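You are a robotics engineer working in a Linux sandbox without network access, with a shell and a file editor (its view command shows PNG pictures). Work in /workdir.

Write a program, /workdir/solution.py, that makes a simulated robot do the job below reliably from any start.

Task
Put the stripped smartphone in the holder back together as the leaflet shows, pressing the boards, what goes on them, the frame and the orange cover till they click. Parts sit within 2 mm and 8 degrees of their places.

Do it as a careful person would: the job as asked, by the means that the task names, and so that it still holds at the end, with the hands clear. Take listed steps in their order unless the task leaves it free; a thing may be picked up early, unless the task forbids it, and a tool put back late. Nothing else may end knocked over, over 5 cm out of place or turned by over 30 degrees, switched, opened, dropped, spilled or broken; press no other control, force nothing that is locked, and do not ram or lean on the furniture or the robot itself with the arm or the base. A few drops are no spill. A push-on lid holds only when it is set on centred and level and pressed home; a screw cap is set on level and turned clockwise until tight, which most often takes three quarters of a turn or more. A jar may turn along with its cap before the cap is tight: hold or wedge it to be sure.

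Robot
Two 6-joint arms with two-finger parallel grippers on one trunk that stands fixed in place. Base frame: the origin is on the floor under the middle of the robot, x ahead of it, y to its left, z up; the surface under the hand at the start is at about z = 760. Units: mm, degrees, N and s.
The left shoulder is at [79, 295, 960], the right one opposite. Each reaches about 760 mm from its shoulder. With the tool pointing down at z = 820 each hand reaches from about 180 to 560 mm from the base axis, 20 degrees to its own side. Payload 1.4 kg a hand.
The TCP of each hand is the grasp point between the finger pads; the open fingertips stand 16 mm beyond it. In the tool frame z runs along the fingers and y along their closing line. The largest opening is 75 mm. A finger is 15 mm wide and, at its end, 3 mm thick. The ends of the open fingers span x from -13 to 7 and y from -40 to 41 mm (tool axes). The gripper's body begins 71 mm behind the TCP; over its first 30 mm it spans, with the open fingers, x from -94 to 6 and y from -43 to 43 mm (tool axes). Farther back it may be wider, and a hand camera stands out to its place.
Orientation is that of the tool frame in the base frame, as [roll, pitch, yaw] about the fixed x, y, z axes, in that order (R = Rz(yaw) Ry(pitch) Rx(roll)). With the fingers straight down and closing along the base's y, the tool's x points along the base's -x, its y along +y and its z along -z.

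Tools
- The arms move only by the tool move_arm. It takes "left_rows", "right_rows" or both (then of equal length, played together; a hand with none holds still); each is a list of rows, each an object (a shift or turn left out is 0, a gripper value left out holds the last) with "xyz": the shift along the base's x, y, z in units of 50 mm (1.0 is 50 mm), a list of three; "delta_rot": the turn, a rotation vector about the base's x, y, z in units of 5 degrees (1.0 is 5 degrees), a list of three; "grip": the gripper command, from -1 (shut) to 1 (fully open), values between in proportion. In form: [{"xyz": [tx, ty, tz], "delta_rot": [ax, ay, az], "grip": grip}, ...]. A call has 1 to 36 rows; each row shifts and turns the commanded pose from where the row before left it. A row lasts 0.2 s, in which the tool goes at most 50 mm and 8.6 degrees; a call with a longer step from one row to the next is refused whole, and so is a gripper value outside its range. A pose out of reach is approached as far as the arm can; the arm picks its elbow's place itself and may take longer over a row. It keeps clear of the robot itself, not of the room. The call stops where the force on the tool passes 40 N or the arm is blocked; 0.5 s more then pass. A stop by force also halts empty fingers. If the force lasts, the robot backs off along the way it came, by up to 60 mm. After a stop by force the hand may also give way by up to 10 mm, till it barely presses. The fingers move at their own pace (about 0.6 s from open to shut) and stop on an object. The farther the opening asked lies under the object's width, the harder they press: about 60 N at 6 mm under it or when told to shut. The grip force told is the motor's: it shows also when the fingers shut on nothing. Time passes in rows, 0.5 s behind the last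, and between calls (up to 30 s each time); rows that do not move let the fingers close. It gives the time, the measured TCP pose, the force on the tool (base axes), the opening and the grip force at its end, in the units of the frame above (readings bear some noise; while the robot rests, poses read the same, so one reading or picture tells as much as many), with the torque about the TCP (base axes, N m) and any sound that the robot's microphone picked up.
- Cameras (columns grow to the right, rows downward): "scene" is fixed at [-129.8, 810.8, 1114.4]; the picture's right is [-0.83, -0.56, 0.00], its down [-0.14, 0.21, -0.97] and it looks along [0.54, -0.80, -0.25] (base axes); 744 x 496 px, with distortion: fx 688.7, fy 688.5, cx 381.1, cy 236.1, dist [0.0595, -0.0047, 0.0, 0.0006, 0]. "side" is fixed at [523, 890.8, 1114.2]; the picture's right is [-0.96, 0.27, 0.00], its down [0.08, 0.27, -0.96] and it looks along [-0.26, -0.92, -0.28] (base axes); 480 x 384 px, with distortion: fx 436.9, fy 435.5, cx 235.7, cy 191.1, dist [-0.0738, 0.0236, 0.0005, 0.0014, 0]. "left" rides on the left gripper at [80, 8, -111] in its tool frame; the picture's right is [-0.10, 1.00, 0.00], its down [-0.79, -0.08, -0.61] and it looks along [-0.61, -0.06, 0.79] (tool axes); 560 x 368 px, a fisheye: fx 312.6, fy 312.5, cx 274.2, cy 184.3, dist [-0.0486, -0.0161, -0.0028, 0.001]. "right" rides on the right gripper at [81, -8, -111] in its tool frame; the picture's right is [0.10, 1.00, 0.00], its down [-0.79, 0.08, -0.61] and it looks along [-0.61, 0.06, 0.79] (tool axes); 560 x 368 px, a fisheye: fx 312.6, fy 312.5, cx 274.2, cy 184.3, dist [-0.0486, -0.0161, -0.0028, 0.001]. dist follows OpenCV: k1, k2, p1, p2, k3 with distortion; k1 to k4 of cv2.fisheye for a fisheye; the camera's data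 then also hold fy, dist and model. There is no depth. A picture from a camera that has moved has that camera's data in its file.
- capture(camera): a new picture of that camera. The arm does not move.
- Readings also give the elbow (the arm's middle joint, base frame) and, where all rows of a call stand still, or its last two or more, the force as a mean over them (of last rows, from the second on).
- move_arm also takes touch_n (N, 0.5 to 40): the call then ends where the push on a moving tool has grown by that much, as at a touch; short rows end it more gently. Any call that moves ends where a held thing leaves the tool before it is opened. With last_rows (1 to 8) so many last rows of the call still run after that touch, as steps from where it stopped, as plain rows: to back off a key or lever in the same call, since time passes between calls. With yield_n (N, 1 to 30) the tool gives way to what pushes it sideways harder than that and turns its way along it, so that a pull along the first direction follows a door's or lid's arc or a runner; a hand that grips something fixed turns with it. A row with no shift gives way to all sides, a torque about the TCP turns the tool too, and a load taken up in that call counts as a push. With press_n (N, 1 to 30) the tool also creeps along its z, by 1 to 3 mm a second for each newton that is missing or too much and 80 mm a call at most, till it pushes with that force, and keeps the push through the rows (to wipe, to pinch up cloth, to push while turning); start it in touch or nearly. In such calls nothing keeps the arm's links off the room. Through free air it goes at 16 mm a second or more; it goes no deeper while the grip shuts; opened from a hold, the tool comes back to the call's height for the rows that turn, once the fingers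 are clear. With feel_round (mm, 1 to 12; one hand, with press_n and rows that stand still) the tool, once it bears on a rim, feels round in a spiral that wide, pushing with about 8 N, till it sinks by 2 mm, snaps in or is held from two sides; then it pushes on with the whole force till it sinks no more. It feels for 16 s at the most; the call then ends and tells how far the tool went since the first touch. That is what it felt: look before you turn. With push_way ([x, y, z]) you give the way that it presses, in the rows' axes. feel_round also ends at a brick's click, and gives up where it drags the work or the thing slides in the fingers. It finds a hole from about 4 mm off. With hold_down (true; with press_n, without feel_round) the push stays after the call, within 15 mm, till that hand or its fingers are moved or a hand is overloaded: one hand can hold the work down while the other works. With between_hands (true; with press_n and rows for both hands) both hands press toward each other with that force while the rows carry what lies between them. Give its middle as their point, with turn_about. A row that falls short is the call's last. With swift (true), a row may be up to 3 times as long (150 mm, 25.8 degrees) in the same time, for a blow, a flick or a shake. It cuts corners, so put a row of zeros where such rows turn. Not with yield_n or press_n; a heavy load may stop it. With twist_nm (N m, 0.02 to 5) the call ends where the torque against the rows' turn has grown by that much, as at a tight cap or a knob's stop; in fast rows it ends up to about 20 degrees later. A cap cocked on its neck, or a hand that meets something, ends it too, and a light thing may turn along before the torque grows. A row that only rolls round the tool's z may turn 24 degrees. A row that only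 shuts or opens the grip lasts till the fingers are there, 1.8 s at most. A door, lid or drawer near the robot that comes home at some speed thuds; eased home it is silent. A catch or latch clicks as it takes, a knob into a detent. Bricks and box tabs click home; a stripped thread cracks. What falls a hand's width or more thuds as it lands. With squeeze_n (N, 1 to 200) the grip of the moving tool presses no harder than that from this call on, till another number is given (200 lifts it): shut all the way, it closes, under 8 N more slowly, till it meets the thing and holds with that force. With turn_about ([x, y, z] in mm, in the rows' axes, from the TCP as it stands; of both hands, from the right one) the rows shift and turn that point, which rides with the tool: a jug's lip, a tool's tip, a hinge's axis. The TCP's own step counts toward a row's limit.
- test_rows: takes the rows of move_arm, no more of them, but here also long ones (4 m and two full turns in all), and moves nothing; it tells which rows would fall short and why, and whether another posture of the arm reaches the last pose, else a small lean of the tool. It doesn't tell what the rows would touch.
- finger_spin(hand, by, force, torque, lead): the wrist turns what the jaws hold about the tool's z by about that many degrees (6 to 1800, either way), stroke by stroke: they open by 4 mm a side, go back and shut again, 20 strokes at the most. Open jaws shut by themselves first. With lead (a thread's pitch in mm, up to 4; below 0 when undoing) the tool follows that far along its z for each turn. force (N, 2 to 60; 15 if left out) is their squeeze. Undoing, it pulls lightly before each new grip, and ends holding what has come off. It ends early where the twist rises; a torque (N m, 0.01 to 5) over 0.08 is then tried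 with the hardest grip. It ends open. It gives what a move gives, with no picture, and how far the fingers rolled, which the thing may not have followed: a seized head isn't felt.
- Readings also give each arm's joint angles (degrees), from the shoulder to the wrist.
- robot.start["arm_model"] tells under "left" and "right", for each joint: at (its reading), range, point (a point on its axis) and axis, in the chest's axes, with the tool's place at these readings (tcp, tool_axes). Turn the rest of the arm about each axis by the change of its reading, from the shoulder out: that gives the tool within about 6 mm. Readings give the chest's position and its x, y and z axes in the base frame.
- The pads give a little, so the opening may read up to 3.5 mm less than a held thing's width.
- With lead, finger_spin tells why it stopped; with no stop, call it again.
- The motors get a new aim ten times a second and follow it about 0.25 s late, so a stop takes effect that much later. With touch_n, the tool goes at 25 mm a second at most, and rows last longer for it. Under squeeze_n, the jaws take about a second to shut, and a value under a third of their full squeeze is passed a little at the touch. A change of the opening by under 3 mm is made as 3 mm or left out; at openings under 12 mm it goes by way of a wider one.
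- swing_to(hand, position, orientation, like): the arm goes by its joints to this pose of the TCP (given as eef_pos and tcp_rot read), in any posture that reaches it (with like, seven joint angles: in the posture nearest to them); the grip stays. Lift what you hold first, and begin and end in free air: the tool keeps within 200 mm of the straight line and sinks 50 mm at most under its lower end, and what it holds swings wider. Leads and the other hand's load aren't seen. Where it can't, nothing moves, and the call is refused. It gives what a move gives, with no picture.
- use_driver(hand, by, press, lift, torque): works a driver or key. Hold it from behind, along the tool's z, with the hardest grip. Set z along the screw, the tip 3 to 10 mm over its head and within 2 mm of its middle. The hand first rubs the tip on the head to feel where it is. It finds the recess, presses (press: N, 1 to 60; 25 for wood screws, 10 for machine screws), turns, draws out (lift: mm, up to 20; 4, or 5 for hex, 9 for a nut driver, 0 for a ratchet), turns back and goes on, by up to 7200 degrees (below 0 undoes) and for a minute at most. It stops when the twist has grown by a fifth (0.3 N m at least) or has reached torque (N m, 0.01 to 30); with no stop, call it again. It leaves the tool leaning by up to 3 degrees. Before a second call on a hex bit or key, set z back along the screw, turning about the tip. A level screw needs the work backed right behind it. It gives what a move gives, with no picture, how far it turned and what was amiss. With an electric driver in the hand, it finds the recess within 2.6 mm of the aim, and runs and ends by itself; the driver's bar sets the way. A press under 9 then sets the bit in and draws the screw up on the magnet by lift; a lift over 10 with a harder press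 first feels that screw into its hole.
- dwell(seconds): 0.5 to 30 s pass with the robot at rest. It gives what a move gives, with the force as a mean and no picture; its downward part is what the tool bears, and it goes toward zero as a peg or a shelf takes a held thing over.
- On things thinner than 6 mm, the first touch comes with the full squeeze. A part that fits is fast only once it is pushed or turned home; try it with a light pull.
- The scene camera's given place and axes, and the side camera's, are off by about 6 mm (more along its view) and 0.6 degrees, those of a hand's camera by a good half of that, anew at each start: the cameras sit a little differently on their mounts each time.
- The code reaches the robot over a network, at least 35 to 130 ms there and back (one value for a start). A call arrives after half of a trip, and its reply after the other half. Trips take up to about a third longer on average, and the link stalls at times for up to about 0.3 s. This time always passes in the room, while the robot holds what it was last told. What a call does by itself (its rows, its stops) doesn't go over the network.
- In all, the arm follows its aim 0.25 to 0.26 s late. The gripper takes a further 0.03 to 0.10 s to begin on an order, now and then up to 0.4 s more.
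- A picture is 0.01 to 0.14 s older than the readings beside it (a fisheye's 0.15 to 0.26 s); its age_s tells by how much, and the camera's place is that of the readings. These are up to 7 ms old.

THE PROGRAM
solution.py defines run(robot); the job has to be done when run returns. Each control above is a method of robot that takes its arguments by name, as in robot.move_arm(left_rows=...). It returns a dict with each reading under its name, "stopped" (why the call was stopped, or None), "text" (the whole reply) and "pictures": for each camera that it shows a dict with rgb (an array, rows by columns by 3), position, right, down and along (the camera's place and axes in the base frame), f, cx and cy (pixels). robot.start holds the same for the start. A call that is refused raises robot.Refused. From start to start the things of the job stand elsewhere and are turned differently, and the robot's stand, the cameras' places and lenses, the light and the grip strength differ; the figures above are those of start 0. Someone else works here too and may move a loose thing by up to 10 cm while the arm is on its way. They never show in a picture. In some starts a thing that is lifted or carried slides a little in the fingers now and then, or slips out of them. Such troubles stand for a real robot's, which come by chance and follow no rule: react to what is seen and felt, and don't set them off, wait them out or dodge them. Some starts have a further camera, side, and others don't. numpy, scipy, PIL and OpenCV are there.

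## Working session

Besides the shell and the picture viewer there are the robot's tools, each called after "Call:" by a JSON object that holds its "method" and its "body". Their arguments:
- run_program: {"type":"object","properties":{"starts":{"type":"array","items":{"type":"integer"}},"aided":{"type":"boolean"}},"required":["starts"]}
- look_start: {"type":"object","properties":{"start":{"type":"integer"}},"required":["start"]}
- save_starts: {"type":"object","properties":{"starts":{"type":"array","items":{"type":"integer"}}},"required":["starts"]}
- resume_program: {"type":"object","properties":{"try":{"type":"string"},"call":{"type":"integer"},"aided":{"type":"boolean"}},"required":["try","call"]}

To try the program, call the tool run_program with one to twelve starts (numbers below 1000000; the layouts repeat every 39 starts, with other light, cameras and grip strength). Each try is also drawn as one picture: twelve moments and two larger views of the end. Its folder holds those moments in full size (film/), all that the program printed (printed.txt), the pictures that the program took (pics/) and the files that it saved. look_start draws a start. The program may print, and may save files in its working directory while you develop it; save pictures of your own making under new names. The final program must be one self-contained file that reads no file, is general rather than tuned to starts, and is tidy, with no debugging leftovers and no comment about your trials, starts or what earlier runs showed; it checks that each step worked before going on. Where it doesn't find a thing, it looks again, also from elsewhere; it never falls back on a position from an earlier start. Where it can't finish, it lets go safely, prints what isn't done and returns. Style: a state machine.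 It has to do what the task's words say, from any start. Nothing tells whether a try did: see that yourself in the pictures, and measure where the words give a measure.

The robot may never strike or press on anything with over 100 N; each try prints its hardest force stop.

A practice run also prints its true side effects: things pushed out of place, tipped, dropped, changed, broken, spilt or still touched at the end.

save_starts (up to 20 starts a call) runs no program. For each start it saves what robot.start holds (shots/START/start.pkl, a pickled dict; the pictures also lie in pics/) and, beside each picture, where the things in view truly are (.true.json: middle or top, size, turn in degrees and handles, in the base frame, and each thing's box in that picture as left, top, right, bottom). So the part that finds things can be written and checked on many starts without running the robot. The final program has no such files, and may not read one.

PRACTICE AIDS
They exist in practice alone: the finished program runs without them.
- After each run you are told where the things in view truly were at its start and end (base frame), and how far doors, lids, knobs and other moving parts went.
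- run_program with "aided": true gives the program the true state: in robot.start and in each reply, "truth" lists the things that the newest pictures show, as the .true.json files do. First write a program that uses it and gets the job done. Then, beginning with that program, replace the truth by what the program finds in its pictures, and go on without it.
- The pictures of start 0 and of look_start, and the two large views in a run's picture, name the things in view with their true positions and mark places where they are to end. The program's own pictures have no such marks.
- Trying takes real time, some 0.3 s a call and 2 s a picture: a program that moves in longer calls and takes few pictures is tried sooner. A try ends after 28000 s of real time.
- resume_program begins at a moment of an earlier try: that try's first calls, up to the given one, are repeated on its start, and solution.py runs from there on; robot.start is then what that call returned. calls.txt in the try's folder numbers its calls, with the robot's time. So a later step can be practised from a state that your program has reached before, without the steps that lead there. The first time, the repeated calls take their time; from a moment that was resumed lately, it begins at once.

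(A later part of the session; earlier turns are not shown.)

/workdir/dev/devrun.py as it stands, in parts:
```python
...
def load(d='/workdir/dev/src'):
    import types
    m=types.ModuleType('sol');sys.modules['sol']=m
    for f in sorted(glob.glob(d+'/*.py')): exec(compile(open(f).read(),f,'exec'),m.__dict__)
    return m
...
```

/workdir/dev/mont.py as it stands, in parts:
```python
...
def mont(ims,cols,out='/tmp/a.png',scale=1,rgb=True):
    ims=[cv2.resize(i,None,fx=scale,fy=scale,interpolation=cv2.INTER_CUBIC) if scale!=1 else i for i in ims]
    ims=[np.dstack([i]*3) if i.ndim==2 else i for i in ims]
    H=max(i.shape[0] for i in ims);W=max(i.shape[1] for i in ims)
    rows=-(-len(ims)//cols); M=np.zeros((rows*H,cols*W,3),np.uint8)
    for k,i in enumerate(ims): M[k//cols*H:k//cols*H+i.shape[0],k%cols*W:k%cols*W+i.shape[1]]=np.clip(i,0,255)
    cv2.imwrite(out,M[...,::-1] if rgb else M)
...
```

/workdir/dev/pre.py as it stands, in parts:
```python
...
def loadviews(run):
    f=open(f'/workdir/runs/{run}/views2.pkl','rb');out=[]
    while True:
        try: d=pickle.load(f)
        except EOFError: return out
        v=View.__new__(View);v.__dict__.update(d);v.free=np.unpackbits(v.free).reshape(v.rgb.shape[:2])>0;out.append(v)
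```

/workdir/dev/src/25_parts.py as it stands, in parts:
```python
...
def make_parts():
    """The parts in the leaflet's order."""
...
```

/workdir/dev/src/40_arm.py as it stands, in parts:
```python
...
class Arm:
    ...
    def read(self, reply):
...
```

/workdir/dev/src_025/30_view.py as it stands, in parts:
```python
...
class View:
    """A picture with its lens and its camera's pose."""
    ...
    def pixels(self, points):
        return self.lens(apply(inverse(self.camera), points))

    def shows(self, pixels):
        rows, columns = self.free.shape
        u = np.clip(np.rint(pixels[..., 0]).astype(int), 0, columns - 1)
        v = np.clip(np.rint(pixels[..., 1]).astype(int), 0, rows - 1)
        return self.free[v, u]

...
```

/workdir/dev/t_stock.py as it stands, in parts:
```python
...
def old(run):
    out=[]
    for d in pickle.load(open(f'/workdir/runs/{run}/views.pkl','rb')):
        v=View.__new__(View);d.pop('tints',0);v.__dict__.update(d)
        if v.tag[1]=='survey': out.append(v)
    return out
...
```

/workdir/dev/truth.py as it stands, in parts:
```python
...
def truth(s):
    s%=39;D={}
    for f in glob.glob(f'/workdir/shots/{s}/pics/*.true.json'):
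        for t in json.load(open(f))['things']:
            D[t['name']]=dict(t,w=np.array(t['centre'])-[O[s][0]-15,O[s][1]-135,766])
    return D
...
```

View /tmp/a.png

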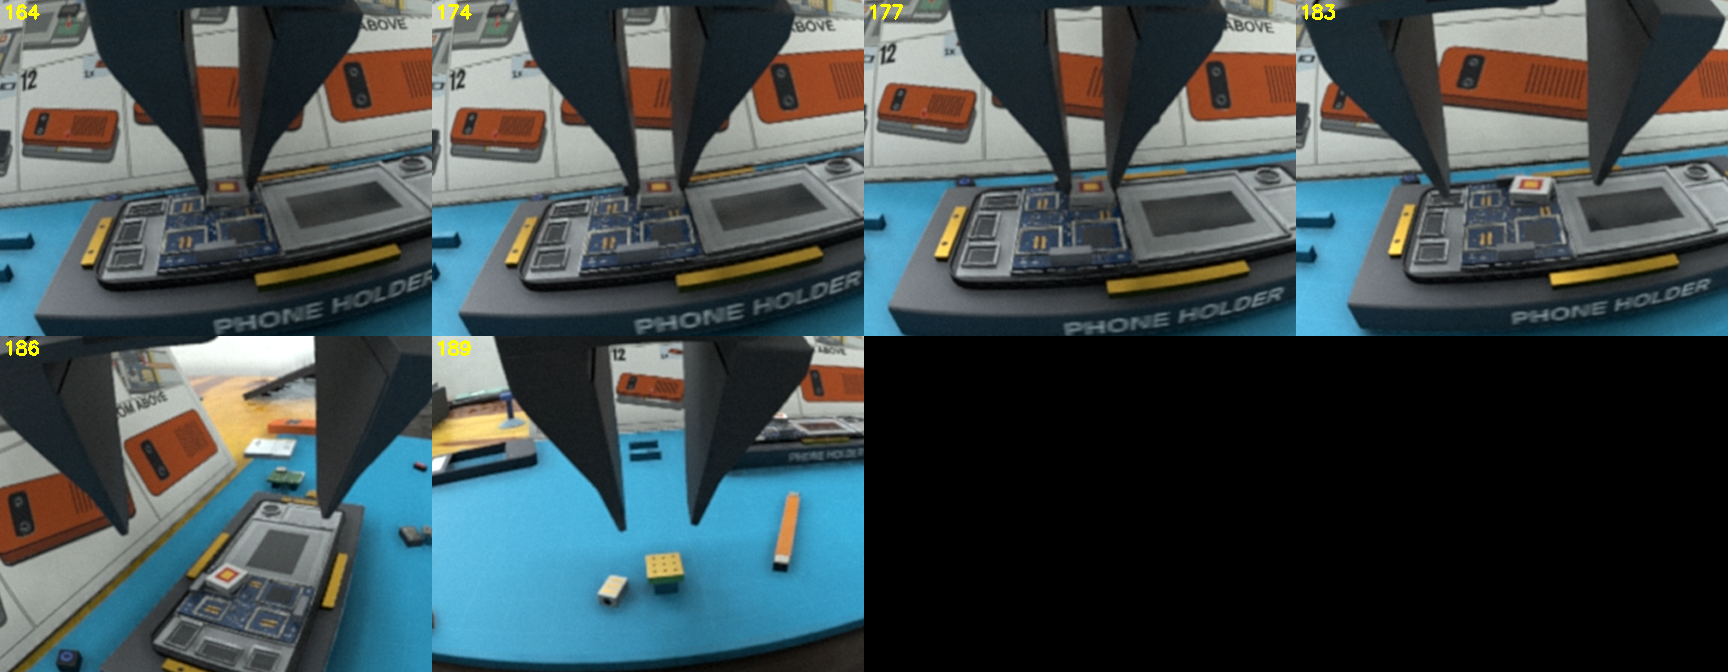

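```bash
cd /workdir; for s in 3 15 ; do echo "=== $s"; dev/lg 026_start$s "PLAN vib" 70 | grep -v "bench share"; done; echo === 18;  dev/lg 026_start18 "PLAN vib" 50| grep -v "bench share"; echo === 24;  dev/lg 026_start24 "PLAN head" 200 | grep -v "bench share" | grep -v "near share\|held share\|dragged"
```

```text
=== 3
=== 15
== PLAN vibration motor t 280.1
== EXAMINE vibration motor t 280.1
 examined 1.20 0.0 [53.45 55.94 4.93 52.72 90.39 90.39]
== PLAN vibration motor t 287.0
== EXAMINE vibration motor t 287.0
 examined 1.27 16.5 [21.18 2.11 21.6 180.01 0.47 -0. ]
== PLAN vibration motor t 296.1
== EXAMINE vibration motor t 296.1
 examined 1.19 -6.0 [-219.95 362.7 -1.07 30.24 -109.94 -109.94]
== PLAN vibration motor t 302.9
== EXAMINE vibration motor t 302.9
== SURVEY vibration motor t 309.9
 found vibration motor 1.36 0.0 [-94.62 -74. 5.1 180.01 0. 0. ]
 found charging board 1.91 6.8 [29.67 -134.33 6.8 0. 0. 2.29]
 found logic board 2.30 6.8 [15. 134.8 6.8 0. 0. 0.68]
 found sim reader 2.80 None [78.75 173.13 0.57 34.75 41.41 74.52]
 found shield can 1.68 -6.0 [51.49 339.03 -6. 0. 0. 0. ]
 found wide camera 1.47 0.0 [-3.87 -163.93 0. 0. 0. 61.56]
 found main camera 1.60 -6.0 [19.18 343.77 -6. 0. 0. 41.04]
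 found loudspeaker 2.62 0.0 [-5.4 113.97 0. 0. 0. 131.61]
 found battery 2.84 0.0 [-102.2 130. 0. 0. 0. -177. ]
 found link strip 1.97 0.0 [-178.4 11.7 0. 0. 0. 44.92]
 found connector clip 2.62 6.8 [-99.19 118.86 6.8 0. 0. 9.18]
 found mid frame 2.94 0.0 [-58.2 232.8 0. 0. 0. -80.34]
 found rear cover 2.94 0.0 [-30.2 -276. 0. 0. 0. 96.46]
== PLAN vibration motor t 342.9
== EXAMINE vibration motor t 342.9
 examined 1.10 0.0 [-40.54 57.04 4.92 53.89 -89.14 -89.14]
== PLAN vibration motor t 373.6
== EXAMINE vibration motor t 373.6
 examined 0.95 0.0 [-42.79 -38.25 4.92 85.86 -31.84 -31.84]
== PLAN vibration motor t 381.2
== EXAMINE vibration motor t 381.2
 examined 1.29 25.5 [-20.08 5.59 30.42 14.17 120.15 120.15]
== PLAN vibration motor t 388.9
== EXAMINE vibration motor t 388.9
 examined 1.83 0.0 [-154.39 15.55 5.1 175.57 39.73 -0. ]
== PLAN vibration motor t 396.2
== EXAMINE vibration motor t 396.2
 examined 1.35 0.0 [-41.03 83.49 4.93 80.6 47.56 47.56]
== PLAN vibration motor t 403.7
== EXAMINE vibration motor t 403.7
 examined 1.72 0.0 [-150.18 16.16 5.1 180.01 0.47 0. ]
== PLAN vibration motor t 410.7
== EXAMINE vibration motor t 410.7
 examined 1.39 0.0 [-102.69 -80.49 5.1 180.01 0.47 -0. ]
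== PLAN vibration motor t 419.0
== EXAMINE vibration motor t 419.0
 examined 1.12 0.0 [71.39 246.35 5.1 179.49 13.65 -0. ]
== PLAN vibration motor t 426.3
== EXAMINE vibration motor t 426.3
 examined 1.34 None [83.27 313.64 2.2 105.66 123.16 54.61]
== FINISH vibration motor t 437.2
END t 441.6.83 setbacks {'selfie camera': 1, 'vibration motor': 13}
=== 18
== PLAN vibration motor t 381.7
== EXAMINE vibration motor t 381.7
 examined 0.97 0.0 [41.05 -75.19 4.92 80.95 46.68 46.68]
== PLAN vibration motor t 393.1
== EXAMINE vibration motor t 393.1
 examined 1.65 20.5 [6.73 35.79 25.42 41.22 101.32 101.32]
== PLAN vibration motor t 400.4
== EXAMINE vibration motor t 400.4
 examined 1.17 0.0 [-3.7 122.31 -0. 0. -0. 21.3 ]
== PLAN vibration motor t 407.8
== PLAN logic board t 407.8
 hold ('left', 0, 90, -2) -8.0 (0, 0.1) [-150. -40. 0. 0. -0. 120.01]
== PICK logic board t 407.8
 spot 1.93 [0. 0. -0. 0. 0. 0.]
 near share 0.74 like 0.71 [-0. 0.05 0. 0. -0. -0.13]
 near share 0.72 like 0.71 [-0.02 -0.02 0. -0. 0. 0.11]
 at grasp 2 [0.61 -0.35 -0.29 0.35 0.14 0.2 ] [11.41 67.75 45.51 61.7 77.31 98.87]
 held share 0.68 like 0.67 [0.09 -0.09 0.9 -0.53 -0.14 0.11]
 shut -1.1 out 2.68 3.0
== LAY_DOWN logic board t 434.3
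 opened 9.9
== PLAN vibration motor t 456.6
 hold ('right', 1, 0, 4) 2.8 (0, 0) False
== PICK vibration motor t 456.6
 spot -0.67 [0.51 -0.64 -0. 0. -0. 10.24]
== EXAMINE vibration motor t 468.4
 examined 1.56 0.0 [-42.31 -67.62 4.93 70.23 67.79 67.79]
== PLAN vibration motor t 480.1
== EXAMINE vibration motor t 480.1
 examined 1.35 0.0 [49.15 62.81 4.92 59.82 82.31 82.31]
== PLAN vibration motor t 487.4
== EXAMINE vibration motor t 487.4
 examined 1.20 -6.0 [-212. -344.96 -1.07 88.96 -16.08 -16.08]
== PLAN vibration motor t 494.3
== EXAMINE vibration motor t 494.3
 examined 0.93 0.0 [37.38 35.89 4.93 32.88 108.01 108.01]
== PLAN vibration motor t 505.8
== EXAMINE vibration motor t 505.8
== SURVEY vibration motor t 514.8
 found vibration motor 1.30 0.0 [-94.66 -74.04 5.1 180.01 0. 0. ]
 found charging board 1.57 6.8 [30.42 -134.33 6.8 0. 0. 2.29]
 found logic board 1.78 0.0 [-151.8 -40.8 0. 0. 0. -58.38]
 found sim reader 2.14 6.8 [-149.95 15.09 6.8 0. 0. 0. ]
 found shield can 2.64 6.8 [-150.31 135.56 6.8 0. 0. 0. ]
 found wide camera 0.74 0.0 [47.33 269.5 0. 0. 0. 23.04]
 found main camera 2.21 0.0 [-124.79 168.61 0. 0. 0. 41.4 ]
 found loudspeaker 2.62 0.0 [-26.6 195.01 0. 0. 0. -5.6 ]
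 found battery 3.05 0.0 [-151. -174. 0. 0. 0. -71.08]
 found link strip 2.21 0.0 [-2.34 -172.94 0. 0. 0. 137.96]
 found connector clip 2.57 6.8 [-156.19 -159.19 6.8 0. 0. 15.48]
=== 24
== PLAN headphone module t 38.2
== EXAMINE headphone module t 38.2
 examined 1.75 0.0 [38.58 26.36 3.95 -11.26 89.49 11.26]
== PLAN headphone module t 51.0
== EXAMINE headphone module t 51.0
 examined 1.72 -6.0 [-214.47 -305.29 -6. 0. 0. 168.54]
== PLAN headphone module t 59.8
 hold ('right', 0, -90, 0) -13.0 (0, 0) [-150. -80. 0. 0. 0. 90.01]
== PICK headphone module t 59.8
 spot -0.18 [8.28 4.25 -0. -0. -0. -0.16]
== EXAMINE headphone module t 71.1
 examined 1.54 0.0 [48.2 51.77 5.7 73.85 164.17 0. ]
== PLAN headphone module t 78.8
== EXAMINE headphone module t 78.8
 examined 1.29 0.0 [8.6 326.39 -0. 0. 0. 26.54]
== PLAN headphone module t 87.2
 hold ('left', 0, 90, 0) -6.0 (0, 0) False
== PICK headphone module t 87.2
 spot -0.48 [1.37 9.33 -0. 0. -0. -23.84]
== EXAMINE headphone module t 97.5
 examined 1.28 None [5.91 340.63 4.09 94.33 134.74 -16.67]
== PLAN headphone module t 104.2
 hold ('left', 0, -90, -14) 18.4 (0, 0) [-151.43 -82.47 6.45 -87.76 23.51 -23.51]
== PICK headphone module t 104.2
 spot 1.05 [2.84 -7.06 -0.83 -1.79 -0.09 -5.31]
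== PLAN headphone module t 110.6
 hold ('left', 1, 180, -12) 21.2 (0, 0) [-71.42 37.53 3.95 -46.73 80.93 46.73]
== PICK headphone module t 110.6
 spot 1.93 [0.64 5.52 0.04 2.17 -0.29 5.15]
 at grasp 5 [-1.88 0.39 1.3 0.7 2.96 -2.68] [-5.07 48.61 86.51 51.95 133.51 100.82]
 shut -1.1 out -3.35 3.0
== LAY_DOWN headphone module t 133.3
 opened 6.9
== PLAN headphone module t 153.3
== EXAMINE headphone module t 153.3
 examined 2.27 0.0 [-72.98 40.34 0.01 -0. 0. 59.33]
== PLAN headphone module t 159.3
 hold ('left', 0, 90, 0) -6.0 (0, 0) False
== PICK headphone module t 159.3
 spot 2.3 [-0.14 0.24 -0. 0. 0. 0. ]
 at grasp 7 [-0.21 1.28 -0.35 -0.1 -0.14 2.47] [28.68 41.35 93.88 43.49 90.32 -7.93]
 shut -1.1 out 2.92 3.0
== INSERT headphone module t 181.7
 q [15.15 40.79 86. 51.34 90.19 102.43]
 landed 2 [0.12 0.47 3.4 ] -> [-1.07 1.97 0.17] yaw -0.2
 cornered [1. 1.] [0.77 -0.89 -0.46] yaw -0.2
 level [0.7 1.07 -0.88 -0.34 0.55 -0.2 ]
 opened 2.9
== CHECK headphone module t 208.0
 check share 0.54 like 0.79 [0.97 0.22 -0.01 1.34 -0.98 -0.08]
== PLAN selfie camera t 214.1
 hold ('left', 0, 90, 0) -4.4 (0, 0) False
== PICK selfie camera t 214.1
 spot 1.74 [0.84 0.65 0. 0. 0. -10.4 ]
 at grasp 3 [-0.7 1.63 -0.05 -0.36 -0.25 -0.07] [21.22 52.99 72. 53.27 90.31 -110.21]
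 shut -1.3 out 1.69 3.0
 at grasp 0 [-0.83 -0.04 0.3 -0.28 -0.25 -1.34] [21.21 52.98 72.09 53.28 90.34 -110.22]
 shut -1.3 out 1.56 3.0
 at grasp 3 [-0.22 -0.13 -0.43 -0.32 -0.03 0.42] [21.18 52.81 72.33 53.14 90.51 -110.98]
 shut -1.3 out 2.27 3.0
== INSERT selfie camera t 248.1
 q [15.87 34.89 95.61 47.87 90.37 103.27]
 landed 2 [0.43 -0.46 3.04] -> [-0.78 0.25 1.34] yaw -0.7
 cornered [1. 1.] [1.02 -1.06 1.06] yaw -0.6
 level [0.78 0.69 0.09 -0.79 0.52 -0.15]
 opened 2.7
== CHECK selfie camera t 281.3
 check share 0.90 like 0.71 [-0.26 0.51 0.38 0.48 0.49 1.15]
== PLAN earpiece t 287.4
 hold ('left', 1, 0, 0) -4.9 (0, 0) False
== PICK earpiece t 287.4
 spot 2.2 [0.38 -0.33 0. 0. 0. 0. ]
 at grasp 10 [0.13 -0.71 -0.4 -0.15 -0.33 -0.56] [47.84 59.47 59.29 59.38 90.23 -37.08]
 shut -1.25 out 3.07 3.0
== INSERT earpiece t 316.7
 q [19.56 51.24 68.41 59.33 90.6 16.83]
 landed 3 [0.66 -0.04 3.92] -> [-0.87 0.93 0.76] yaw -0.2
 cornered [1. 1.] [1.31 0.16 0.02] yaw -0.2
 level [1.4 0.27 -0.48 -1.31 0.46 0.08]
 opened 2.55
== CHECK earpiece t 344.8
 check share 0.57 like 0.64 [0.52 0.4 0.53 1.68 -0.24 0.47]
== PLAN vibration motor t 350.8
 hold ('left', 0, -90, 1) -2.7 (0, 0) False
== PICK vibration motor t 350.8
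 spot 0.29 [-0.34 -0.32 0. 0. 0. 5.76]
== EXAMINE vibration motor t 358.1
 examined 1.44 0.0 [-42.51 86.82 4.92 70.77 66.93 66.93]
== PLAN vibration motor t 364.1
== EXAMINE vibration motor t 364.1
 examined 0.90 16.5 [20.14 46.74 21.6 -180.01 0. 0. ]
== PLAN vibration motor t 371.8
== EXAMINE vibration motor t 371.8
 examined 1.53 16.5 [-41.85 -39.26 21.42 70.59 -67.22 -67.22]
== PLAN vibration motor t 378.7
== EXAMINE vibration motor t 378.7
 examined 1.01 16.5 [-15.18 48.86 21.6 180.01 0. -0. ]
== PLAN vibration motor t 385.9
== EXAMINE vibration motor t 385.9
 examined 1.55 16.5 [-4.53 54.47 21.6 179.89 6.6 0. ]
== PLAN vibration motor t 393.5
== EXAMINE vibration motor t 393.5
 examined 1.42 16.5 [-15.43 34.12 21.6 179.26 -16.47 0. ]
== PLAN vibration motor t 401.3
== EXAMINE vibration motor t 401.3
 examined 1.48 16.5 [-1.52 54.01 21.6 180.01 0. 0. ]
== PLAN vibration motor t 408.3
== EXAMINE vibration motor t 408.3
 examined 0.87 0.0 [24.05 -115.76 4.93 68.51 70.49 70.49]
== PLAN vibration motor t 415.1
== EXAMINE vibration motor t 415.1
== SURVEY vibration motor t 422.2
 found vibration motor 1.27 0.0 [-95.36 -74. 5.1 175.57 39.73 0. ]
 found charging board 2.05 6.8 [30.25 -134.33 6.8 0. 0. 2.29]
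 found logic board 2.33 6.8 [15. 134.8 6.8 0. 0. 0. ]
 found sim reader 2.26 6.8 [-149.95 15.02 6.8 0. 0. 0. ]
 found shield can 2.70 6.8 [-149.33 136.07 6.8 0. 0. -5.6 ]
 found wide camera 1.17 0.0 [-153.83 -138.5 0. 0. 0. 10.44]
 found main camera 1.54 -6.0 [-200.6 -122.38 -6. 0. 0. 77.05]
 found loudspeaker 2.80 0.0 [-182.4 -17.41 0. 0. 0. 40. ]
 found battery 2.99 0.0 [-97.4 -244. 0. 0. 0. 112.53]
 found link strip 2.24 0.0 [-130.18 138.18 0. 0. 0. 50.81]
 found connector clip 2.55 6.8 [-108.66 -229.06 6.8 0. 0. 24.3 ]
 found mid frame 2.91 0.0 [-115.4 289.6 0. 0. 0. 29.45]
 found rear cover 3.01 0.0 [7.4 -247.2 0. 0. 0. 0.82]
== PLAN vibration motor t 455.2
== EXAMINE vibration motor t 455.2
 examined 1.49 0.0 [-43.56 43.84 4.92 74.51 60.43 60.43]
== PLAN vibration motor t 476.4
== EXAMINE vibration motor t 476.4
 examined 1.05 0.0 [71.25 257.35 5.1 180.01 -0. -0. ]
== PLAN vibration motor t 484.3
== EXAMINE vibration motor t 484.3
 examined 1.06 0.0 [78.29 -301.52 4.93 89.66 9.2 9.2 ]
== FINISH vibration motor t 497.1
END t 501.6.1 setbacks {'headphone module': 7, 'vibration motor': 13}
```

```bash
cd /workdir/dev; cat truth.py t_stock.py t_plan.py mont.py; python - <<'E'
import json,glob
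f=sorted(glob.glob('/workdir/shots/15/pics/*.true.json'))
print(f)
print(open(f[0]).read()[:2500])
E
ls /workdir/runs/*/views2.pkl | wc -l; du -sh /workdir/runs; df -h /workdir | tail -1; python -c "import torch" ; python -c "import sklearn"; python -c "import numba"; which gcc cc g++
```

```text
import json,glob,numpy as np
from cam import O
def truth(s):
    s%=39;D={}
    for f in glob.glob(f'/workdir/shots/{s}/pics/*.true.json'):
        for t in json.load(open(f))['things']:
            D[t['name']]=dict(t,w=np.array(t['centre'])-[O[s][0]-15,O[s][1]-135,766])
    return D
if __name__=='__main__':
    TT=[truth(s) for s in range(39)]
    for n in TT[0]:
        W=np.array([t[n]['w'] for t in TT]);B=np.array([t[n]['centre'] for t in TT])
        if W[:,0].std()<1: continue
        d=np.minimum(np.hypot(B[:,0]-60,B[:,1]-300),np.hypot(B[:,0]-60,B[:,1]+300))
        print(n,'x',W[:,0].min(),W[:,0].max(),'y',W[:,1].min(),W[:,1].max(),'reach',np.sort(d)[[0,-3,-2,-1]].round())
        print('    odd',[(s,*t[n]['w'].astype(int).tolist(),int(t[n]['yaw']),t[n]['tilt']) for s,t in enumerate(TT) if t[n]['tilt'] or t[n]['w'][2]<2])
        print('    far',[(s,*t[n]['w'][:2].astype(int).tolist()) for s,t in enumerate(TT) if t[n]['w'][0]>40 and abs(t[n]['w'][1])<240])
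    def corners(t):
        a=np.radians(t['yaw']);R=np.array([[np.cos(a),-np.sin(a)],[np.sin(a),np.cos(a)]]);u=np.linspace(-.5,.5,41)
        p=np.vstack([np.c_[u,u*0+k] for k in(-.5,.5)]+[np.c_[u*0+k,u] for k in(-.5,.5)])*t['size'][:2]
        return p@R.T+t['w'][:2]
    G=[]
    for s,t in enumerate(TT):
        t=dict(t,holder=dict(yaw=0,size=[80,177],w=np.zeros(3)));N=list(t);C={n:corners(t[n]) for n in N}
        for i,a in enumerate(N):
            for b in N[:i]:
                d=np.linalg.norm(C[a][:,None]-C[b][None],axis=2).min()
                if d<6: G.append((round(float(d),1),s,a[:6],b[:6]))
    print(sorted(G))
from pre import *
from t_plan import true_pose
import glob
def old(run):
    out=[]
    for d in pickle.load(open(f'/workdir/runs/{run}/views.pkl','rb')):
        v=View.__new__(View);d.pop('tints',0);v.__dict__.update(d)
        if v.tag[1]=='survey': out.append(v)
    return out
def report(run,V):
    s=int(run.split('start')[1]);TR=truth(s);parts=make_parts();t=time.process_time()
    F=take_stock(V,parts,[HOLDER_CORNERS,KNOB_CORNERS],[]);out=[];lo=9
    for p in parts:
        q,tilt=true_pose(p,TR);c=[t for n,t in TR.items() if n.endswith(p.name)][0]['w']
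        if p not in F: out.append(f'MISSING {p.name} {c} tilt {tilt}');continue
        f=F[p];m=apply(f.pose,p.middle);e=np.linalg.norm((m-c)[:2]);n=360/p.symmetry;dy=(heading(f.pose)-heading(q)+n/2)%n-n/2;ft=np.degrees(np.arccos(min(1,f.pose[2,2])));lo=min(lo,f.score)
        if e>3 or (abs(dy)>10 and p.symmetry<12 and tilt<50) or abs(ft-tilt)>3 or abs(m[2]-c[2])>2.5 or f.score<1.1 or tilt>15: out.append(f'{"WRONG " if e>8 else ""}{p.name} {c} e {e:.1f} dz {m[2]-c[2]:.1f} dy {dy:.0f} tilt {ft:.0f}/{tilt} sc {f.score:.2f}')
    print(run,len(V),f'cpu {time.process_time()-t:.0f} low {lo:.2f}',*out,sep='\n    ' if len(out)>1 else ' ',flush=True)
if __name__=='__main__':
    for pat in sys.argv[1:]:
      for r in sorted(glob.glob('../runs/'+pat)):
        run=r.split('/')[-1]
        report(run,old(run) if run<'022' else [v for v in loadviews(run) if v.tag[1] is None][:12])
from pre import *
from cam import O
def true_pose(part,TR):
    t=[t for n,t in TR.items() if n.endswith(part.name)][0]
    z=6.8 if part.on_stand else t['foot_top_z'][0]-766
    return shift(*t['w'][:2],z)@turn('z',t['yaw']+90),t['tilt']
def stub(s):
    st=pickle.load(open(f'/workdir/shots/{s}/start.pkl','rb'))
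    arms=[Arm(devrun.Stub(st),n) for n in('left','right')]
    for a in arms:a.base=inverse(shift(O[s][0]-15,O[s][1]-135,766))
    b=Bench();TR=truth(s)
    for p in b.parts:
        q,tilt=true_pose(p,TR)
        if tilt>60: q=resting(p,q@turn('x',90 if tilt<130 else 180),q[:2,3],q[2,3])
        elif tilt>2: q=resting(p,q,q[:2,3],None)
        b.note(p,q)
    return arms,b
d=lambda h:h and (*h.kind,round(float(h.cost),1),h.opening)+(() if h.laid is None else('->',*h.settled[:2,3].round().tolist(),round(heading(h.settled)),quarter_turns(h.settled)))
if __name__=='__main__':
  for s in map(int,sys.argv[1:]):
    arms,b=stub(s);print('start',s,O[s]);T=time.time()
    for p in b.parts:
        t=time.time();pl=Planner(b,arms,p);out=[]
        for k in range(5):
            h=pl.next_move();out.append(d(h))
            if not h or h.laid is None: break
            b.note(p,h.settled)
        if len(out)>1 or not h or h.cost>3: print(f'  {p.name:18}',len(pl.holds),*out,round(time.time()-t,1))
        b.poses[p]=b.seat(p)
    print('  time',round(time.time()-T))
import sys,pickle,cv2,numpy as np
def mont(ims,cols,out='/tmp/a.png',scale=1,rgb=True):
    ims=[cv2.resize(i,None,fx=scale,fy=scale,interpolation=cv2.INTER_CUBIC) if scale!=1 else i for i in ims]
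    ims=[np.dstack([i]*3) if i.ndim==2 else i for i in ims]
    H=max(i.shape[0] for i in ims);W=max(i.shape[1] for i in ims)
    rows=-(-len(ims)//cols); M=np.zeros((rows*H,cols*W,3),np.uint8)
    for k,i in enumerate(ims): M[k//cols*H:k//cols*H+i.shape[0],k%cols*W:k%cols*W+i.shape[1]]=np.clip(i,0,255)
    cv2.imwrite(out,M[...,::-1] if rgb else M)
if __name__=='__main__':
    d=pickle.load(open(sys.argv[1],'rb')); idx=eval(sys.argv[2]); 
    mont([d['pics'][i]['rgb'][::-1,::-1] for i in idx],int(sys.argv[3]),scale=float(sys.argv[4]))
['/workdir/shots/15/pics/000_left.true.json', '/workdir/shots/15/pics/000_right.true.json', '/workdir/shots/15/pics/000_scene.true.json', '/workdir/shots/15/pics/000_side.true.json']
{"time_s": 0.0, "things": [{"name": "earpiece", "centre": [371.0, -122.0, 769.0], "size": [7.0, 14.0, 6.0], "yaw": 175.0, "tilt": 0, "foot_top_z": [766.0, 771.0], "box": [142, 153, 154, 161]}, {"name": "selfie camera", "centre": [313.0, -21.0, 769.0], "size": [9.0, 9.0, 6.0], "yaw": 154.0, "tilt": 0, "foot_top_z": [766.0, 771.0], "box": [200, 97, 209, 107]}, {"name": "headphone module", "centre": [222.0, 147.0, 769.0], "size": [13.0, 8.0, 6.0], "yaw": -40.0, "tilt": 0, "foot_top_z": [766.0, 772.0], "box": [331, -6, 348, 8]}, {"name": "vibration motor", "centre": [217.0, -138.0, 765.0], "size": [10.0, 10.0, 6.0], "yaw": 89.0, "tilt": 90, "foot_top_z": [759.0, 771.0], "box": [92, 53, 102, 61]}, {"name": "slim battery", "centre": [307.0, 170.0, 769.0], "size": [52.0, 48.0, 6.0], "yaw": 94.0, "tilt": 0, "foot_top_z": [766.0, 772.0], "box": [341, 43, 392, 96]}, {"name": "logic board", "centre": [425.0, 175.0, 776.0], "size": [35.0, 50.0, 7.0], "yaw": -90.0, "tilt": 0, "foot_top_z": [773.0, 779.0], "box": [361, 137, 388, 172]}, {"name": "charging board", "centre": [440.0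, -95.0, 776.0], "size": [22.0, 28.0, 6.0], "yaw": -90.0, "tilt": 0, "foot_top_z": [773.0, 779.0]}, {"name": "main camera", "centre": [429.0, 383.0, 763.0], "size": [12.0, 12.0, 7.0], "yaw": 137.0, "tilt": 0, "foot_top_z": [760.0, 767.0], "box": [487, 133, 497, 145]}, {"name": "wide camera", "centre": [406.0, -124.0, 769.0], "size": [10.0, 10.0, 6.0], "yaw": 150.0, "tilt": 0, "foot_top_z": [766.0, 772.0], "box": [152, 172, 160, 182]}, {"name": "shield can", "centre": [260.0, 175.0, 775.0], "size": [14.0, 15.0, 4.0], "yaw": -90.0, "tilt": 0, "foot_top_z": [773.0, 777.0], "box": [362, 24, 378, 41]}, {"name": "sim reader", "centre": [260.0, 55.0, 775.0], "size": [15.0, 13.0, 4.0], "yaw": -90.0, "tilt": 0, "foot_top_z": [773.0, 777.0], "box": [251, 40, 267, 54]}, {"name": "loudspeaker", "centre": [403.0, 150.0, 769.0], "size": [18.0, 12.0, 6.0], "yaw": 177.0, "tilt": 0, "foot_top_z": [766.0, 772.0], "box": [350, 136, 360, 147]}, {"name": "link strip", "centre": [232.0, 52.0, 766.0], "size": [73.0, 7.0, 5.0], "yaw": 134.0, "tilt": 5, "foot_top_z": [760.0, 772.0], "box": [229, -6, 274, 51]}, {"name": "connector clip", "centre": [313.0, -35.0, 775.0], "size": [9.0, 30.0, 4.0], "yaw": -90.0, "tilt": 0, "foot_top_z": [773.0, 776.0], "box": [184, 93, 200, 119]}, {"name": "mid frame", "centre": [352.0, 273.0, 771.0], "size": [137.0, 56.0, 11.0], "yaw": -170.0, "tilt": 0, "foot_top_z": [766.0, 777.0], "box":
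44
11G	/workdir/runs
/dev/vda        252G   12G   70G  15% /Traceback (most recent call last):
  File "<string>", line 1, in <module>
    import torch
ModuleNotFoundError: No module named 'torch'
Traceback (most recent call last):
  File "<string>", line 1, in <module>
    import sklearn
ModuleNotFoundError: No module named 'sklearn'
Traceback (most recent call last):
  File "<string>", line 1, in <module>
    import numba
ModuleNotFoundError: No module named 'numba'
which: no gcc in (/usr/local/sbin:/usr/local/bin:/usr/sbin:/usr/bin:/sbin:/bin)
which: no cc in (/usr/local/sbin:/usr/local/bin:/usr/sbin:/usr/bin:/sbin:/bin)
which: no g++ in (/usr/local/sbin:/usr/local/bin:/usr/sbin:/usr/bin:/sbin:/bin)
```

```bash
cd /workdir/dev; mkdir -p data; cat > mkdata.py <<'E'
"""collect the calibration-tour views of runs into data/RUN.pkl"""
from pre import *
import glob,os
from t_stock import old
for r in sorted(glob.glob('../runs/0*')):
    run=r.split('/')[-1]
    if os.path.exists(f'data/{run}.pkl') or run<'018': continue
    try: V=old(run) if run<'022' else [v for v in loadviews(run) if v.tag[1] is None][:12]
    except Exception as e: print(run,'x',e);continue
    if len(V)<6: continue
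    for v in V:
        for k in('tints','fit'): v.__dict__.pop(k,None)
    pickle.dump([v.__dict__ for v in V],open(f'data/{run}.pkl','wb'));print(run,len(V),end='; ')
E
python mkdata.py; cat > ds.py <<'E'
from pre import *
import glob
from t_plan import true_pose
def runs(pat='*'): return [f[5:-4] for f in sorted(glob.glob(f'data/{pat}.pkl'))]
def views(run):
    out=[]
    for d in pickle.load(open(f'/workdir/dev/data/{run}.pkl','rb')):
        v=View.__new__(View);v.__dict__.update(d);out.append(v)
    return out
def lay(run): return int(run.split('start')[1])%39
def tr(run,part): return [t for n,t in truth(lay(run)).items() if n.endswith(part.name)][0]
def crop(v,c,half=22,k=3,gain=1.2):
    c=v.pixels(np.array(c,float));M=np.array([[k,0,k*(half-c[0])],[0,k,k*(half-c[1])]],float)
    return np.clip(cv2.warpAffine(v.rgb,M,(2*half*k,)*2,flags=cv2.INTER_CUBIC)*gain,0,255).astype(np.uint8)[::-1,::-1].copy()
def best(V,c,n=3):
    c=np.array(c,float);ring=c+np.array([[x,y,0] for x in(-8,8) for y in(-8,8)])
    return sorted([v for v in V if v.shows(v.pixels(ring)).all()],key=lambda v:np.linalg.norm(v.eye-c))[:n]
E
python - <<'E'
from ds import *
print(len(runs()),sorted({lay(r) for r in runs()}))
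E
```

```text
018_start32 6; 018_start4 x [Errno 2] No such file or directory: '/workdir/runs/018_start4/views.pkl'
019_start32 x [Errno 2] No such file or directory: '/workdir/runs/019_start32/views.pkl'
019_start4 x [Errno 2] No such file or directory: '/workdir/runs/019_start4/views.pkl'
020_start1 x [Errno 2] No such file or directory: '/workdir/runs/020_start1/views.pkl'
020_start10 12; 020_start28 12; 020_start32 12; 020_start4 12; 020_start8 11; 021_start1 12; 021_start10 12; 021_start28 12; 021_start30 10; 021_start32 12; 021_start4 12; 021_start5 x [Errno 2] No such file or directory: '/workdir/runs/021_start5/views.pkl'
021_start8 11; 022_start43 12; 022_start49 12; 023_start40 12; 023_start44 12; 023_start46 12; 023_start47 11; 023_start48 11; 023_start49 12; 023_start55 12; 023_start60 12; 023_start62 12; 023_start64 12; 023_start67 12; 023_start74 12; 024_start1 12; 024_start10 12; 024_start13 11; 024_start17 12; 024_start23 12; 024_start25 12; 024_start27 12; 024_start28 12; 024_start4 12; 024_start5 12; 024_start8 11; 024_start9 11; 025_start1 12; 025_start17 12; 025_start27 12; 025_start4 12; 025_start5 12; 025_start9 11; 026_start11 12; 026_start12 12; 026_start14 12; 026_start15 12; 026_start18 12; 026_start19 12; 026_start20 12; 026_start24 12; 026_start26 12; 026_start29 12; 026_start3 12; 026_start38 12; 57 [1, 3, 4, 5, 7, 8, 9, 10, 11, 12, 13, 14, 15, 16, 17, 18, 19, 20, 21, 23, 24, 25, 26, 27, 28, 29, 30, 32, 35, 38]
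```

```bash
cd /workdir/dev; python - <<'E'
from ds import *
from mont import mont
P_={p.name.split()[0]:p for p in make_parts()}
ims=[]
for run,n in [('026_start15','vibration'),('026_start18','vibration'),('026_start24','vibration'),('026_start24','headphone'),('026_start14','selfie'),('026_start38','earpiece'),('026_start11','wide'),('026_start29','wide'),('026_start26','main'),('026_start3','vibration'),('026_start3','loudspeaker'),('026_start20','loudspeaker')]:
    t=tr(run,P_[n]);print(run,n,t['w'],t['tilt'],t['foot_top_z'])
    B=best(views(run),t['w'],4)
    for v in B: 
        im=crop(v,t['w'],28,4);cv2.putText(im,f'{run[9:]} {n[:4]} {np.linalg.norm(v.eye-t["w"]):.0f}',(2,12),0,.45,(255,255,0),1);ims.append(im)
    ims+=[np.zeros((5,5,3),np.uint8)]*(4-len(B))
mont(ims,8)
E
```

```text
026_start15 vibration [-193. -178.   -1.] 90 [759.0, 771.0]
026_start18 vibration [  83. -231.   -1.] 90 [758.0, 772.0]
026_start24 vibration [ 45. 136.   3.] 0 [766.0, 771.0]
026_start24 headphone [  6. 341.  -2.] 90 [760.0, 768.0]
026_start14 selfie [-194.  167.    0.] 44 [760.0, 773.0]
026_start38 earpiece [-208. -145.   -3.] 180 [760.0, 765.0]
026_start11 wide [-204.  211.   -1.] 90 [760.0, 770.0]
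026_start29 wide [-201.   46.   -1.] 90 [760.0, 770.0]
026_start26 main [-60. 338.   0.] 90 [760.0, 772.0]
026_start3 vibration [ 62. -90.   3.] 0 [766.0, 771.0]
026_start3 loudspeaker [-197.   29.    0.] 21 [760.0, 773.0]
026_start20 loudspeaker [ -48. -334.    1.] 30 [760.0, 775.0]
```

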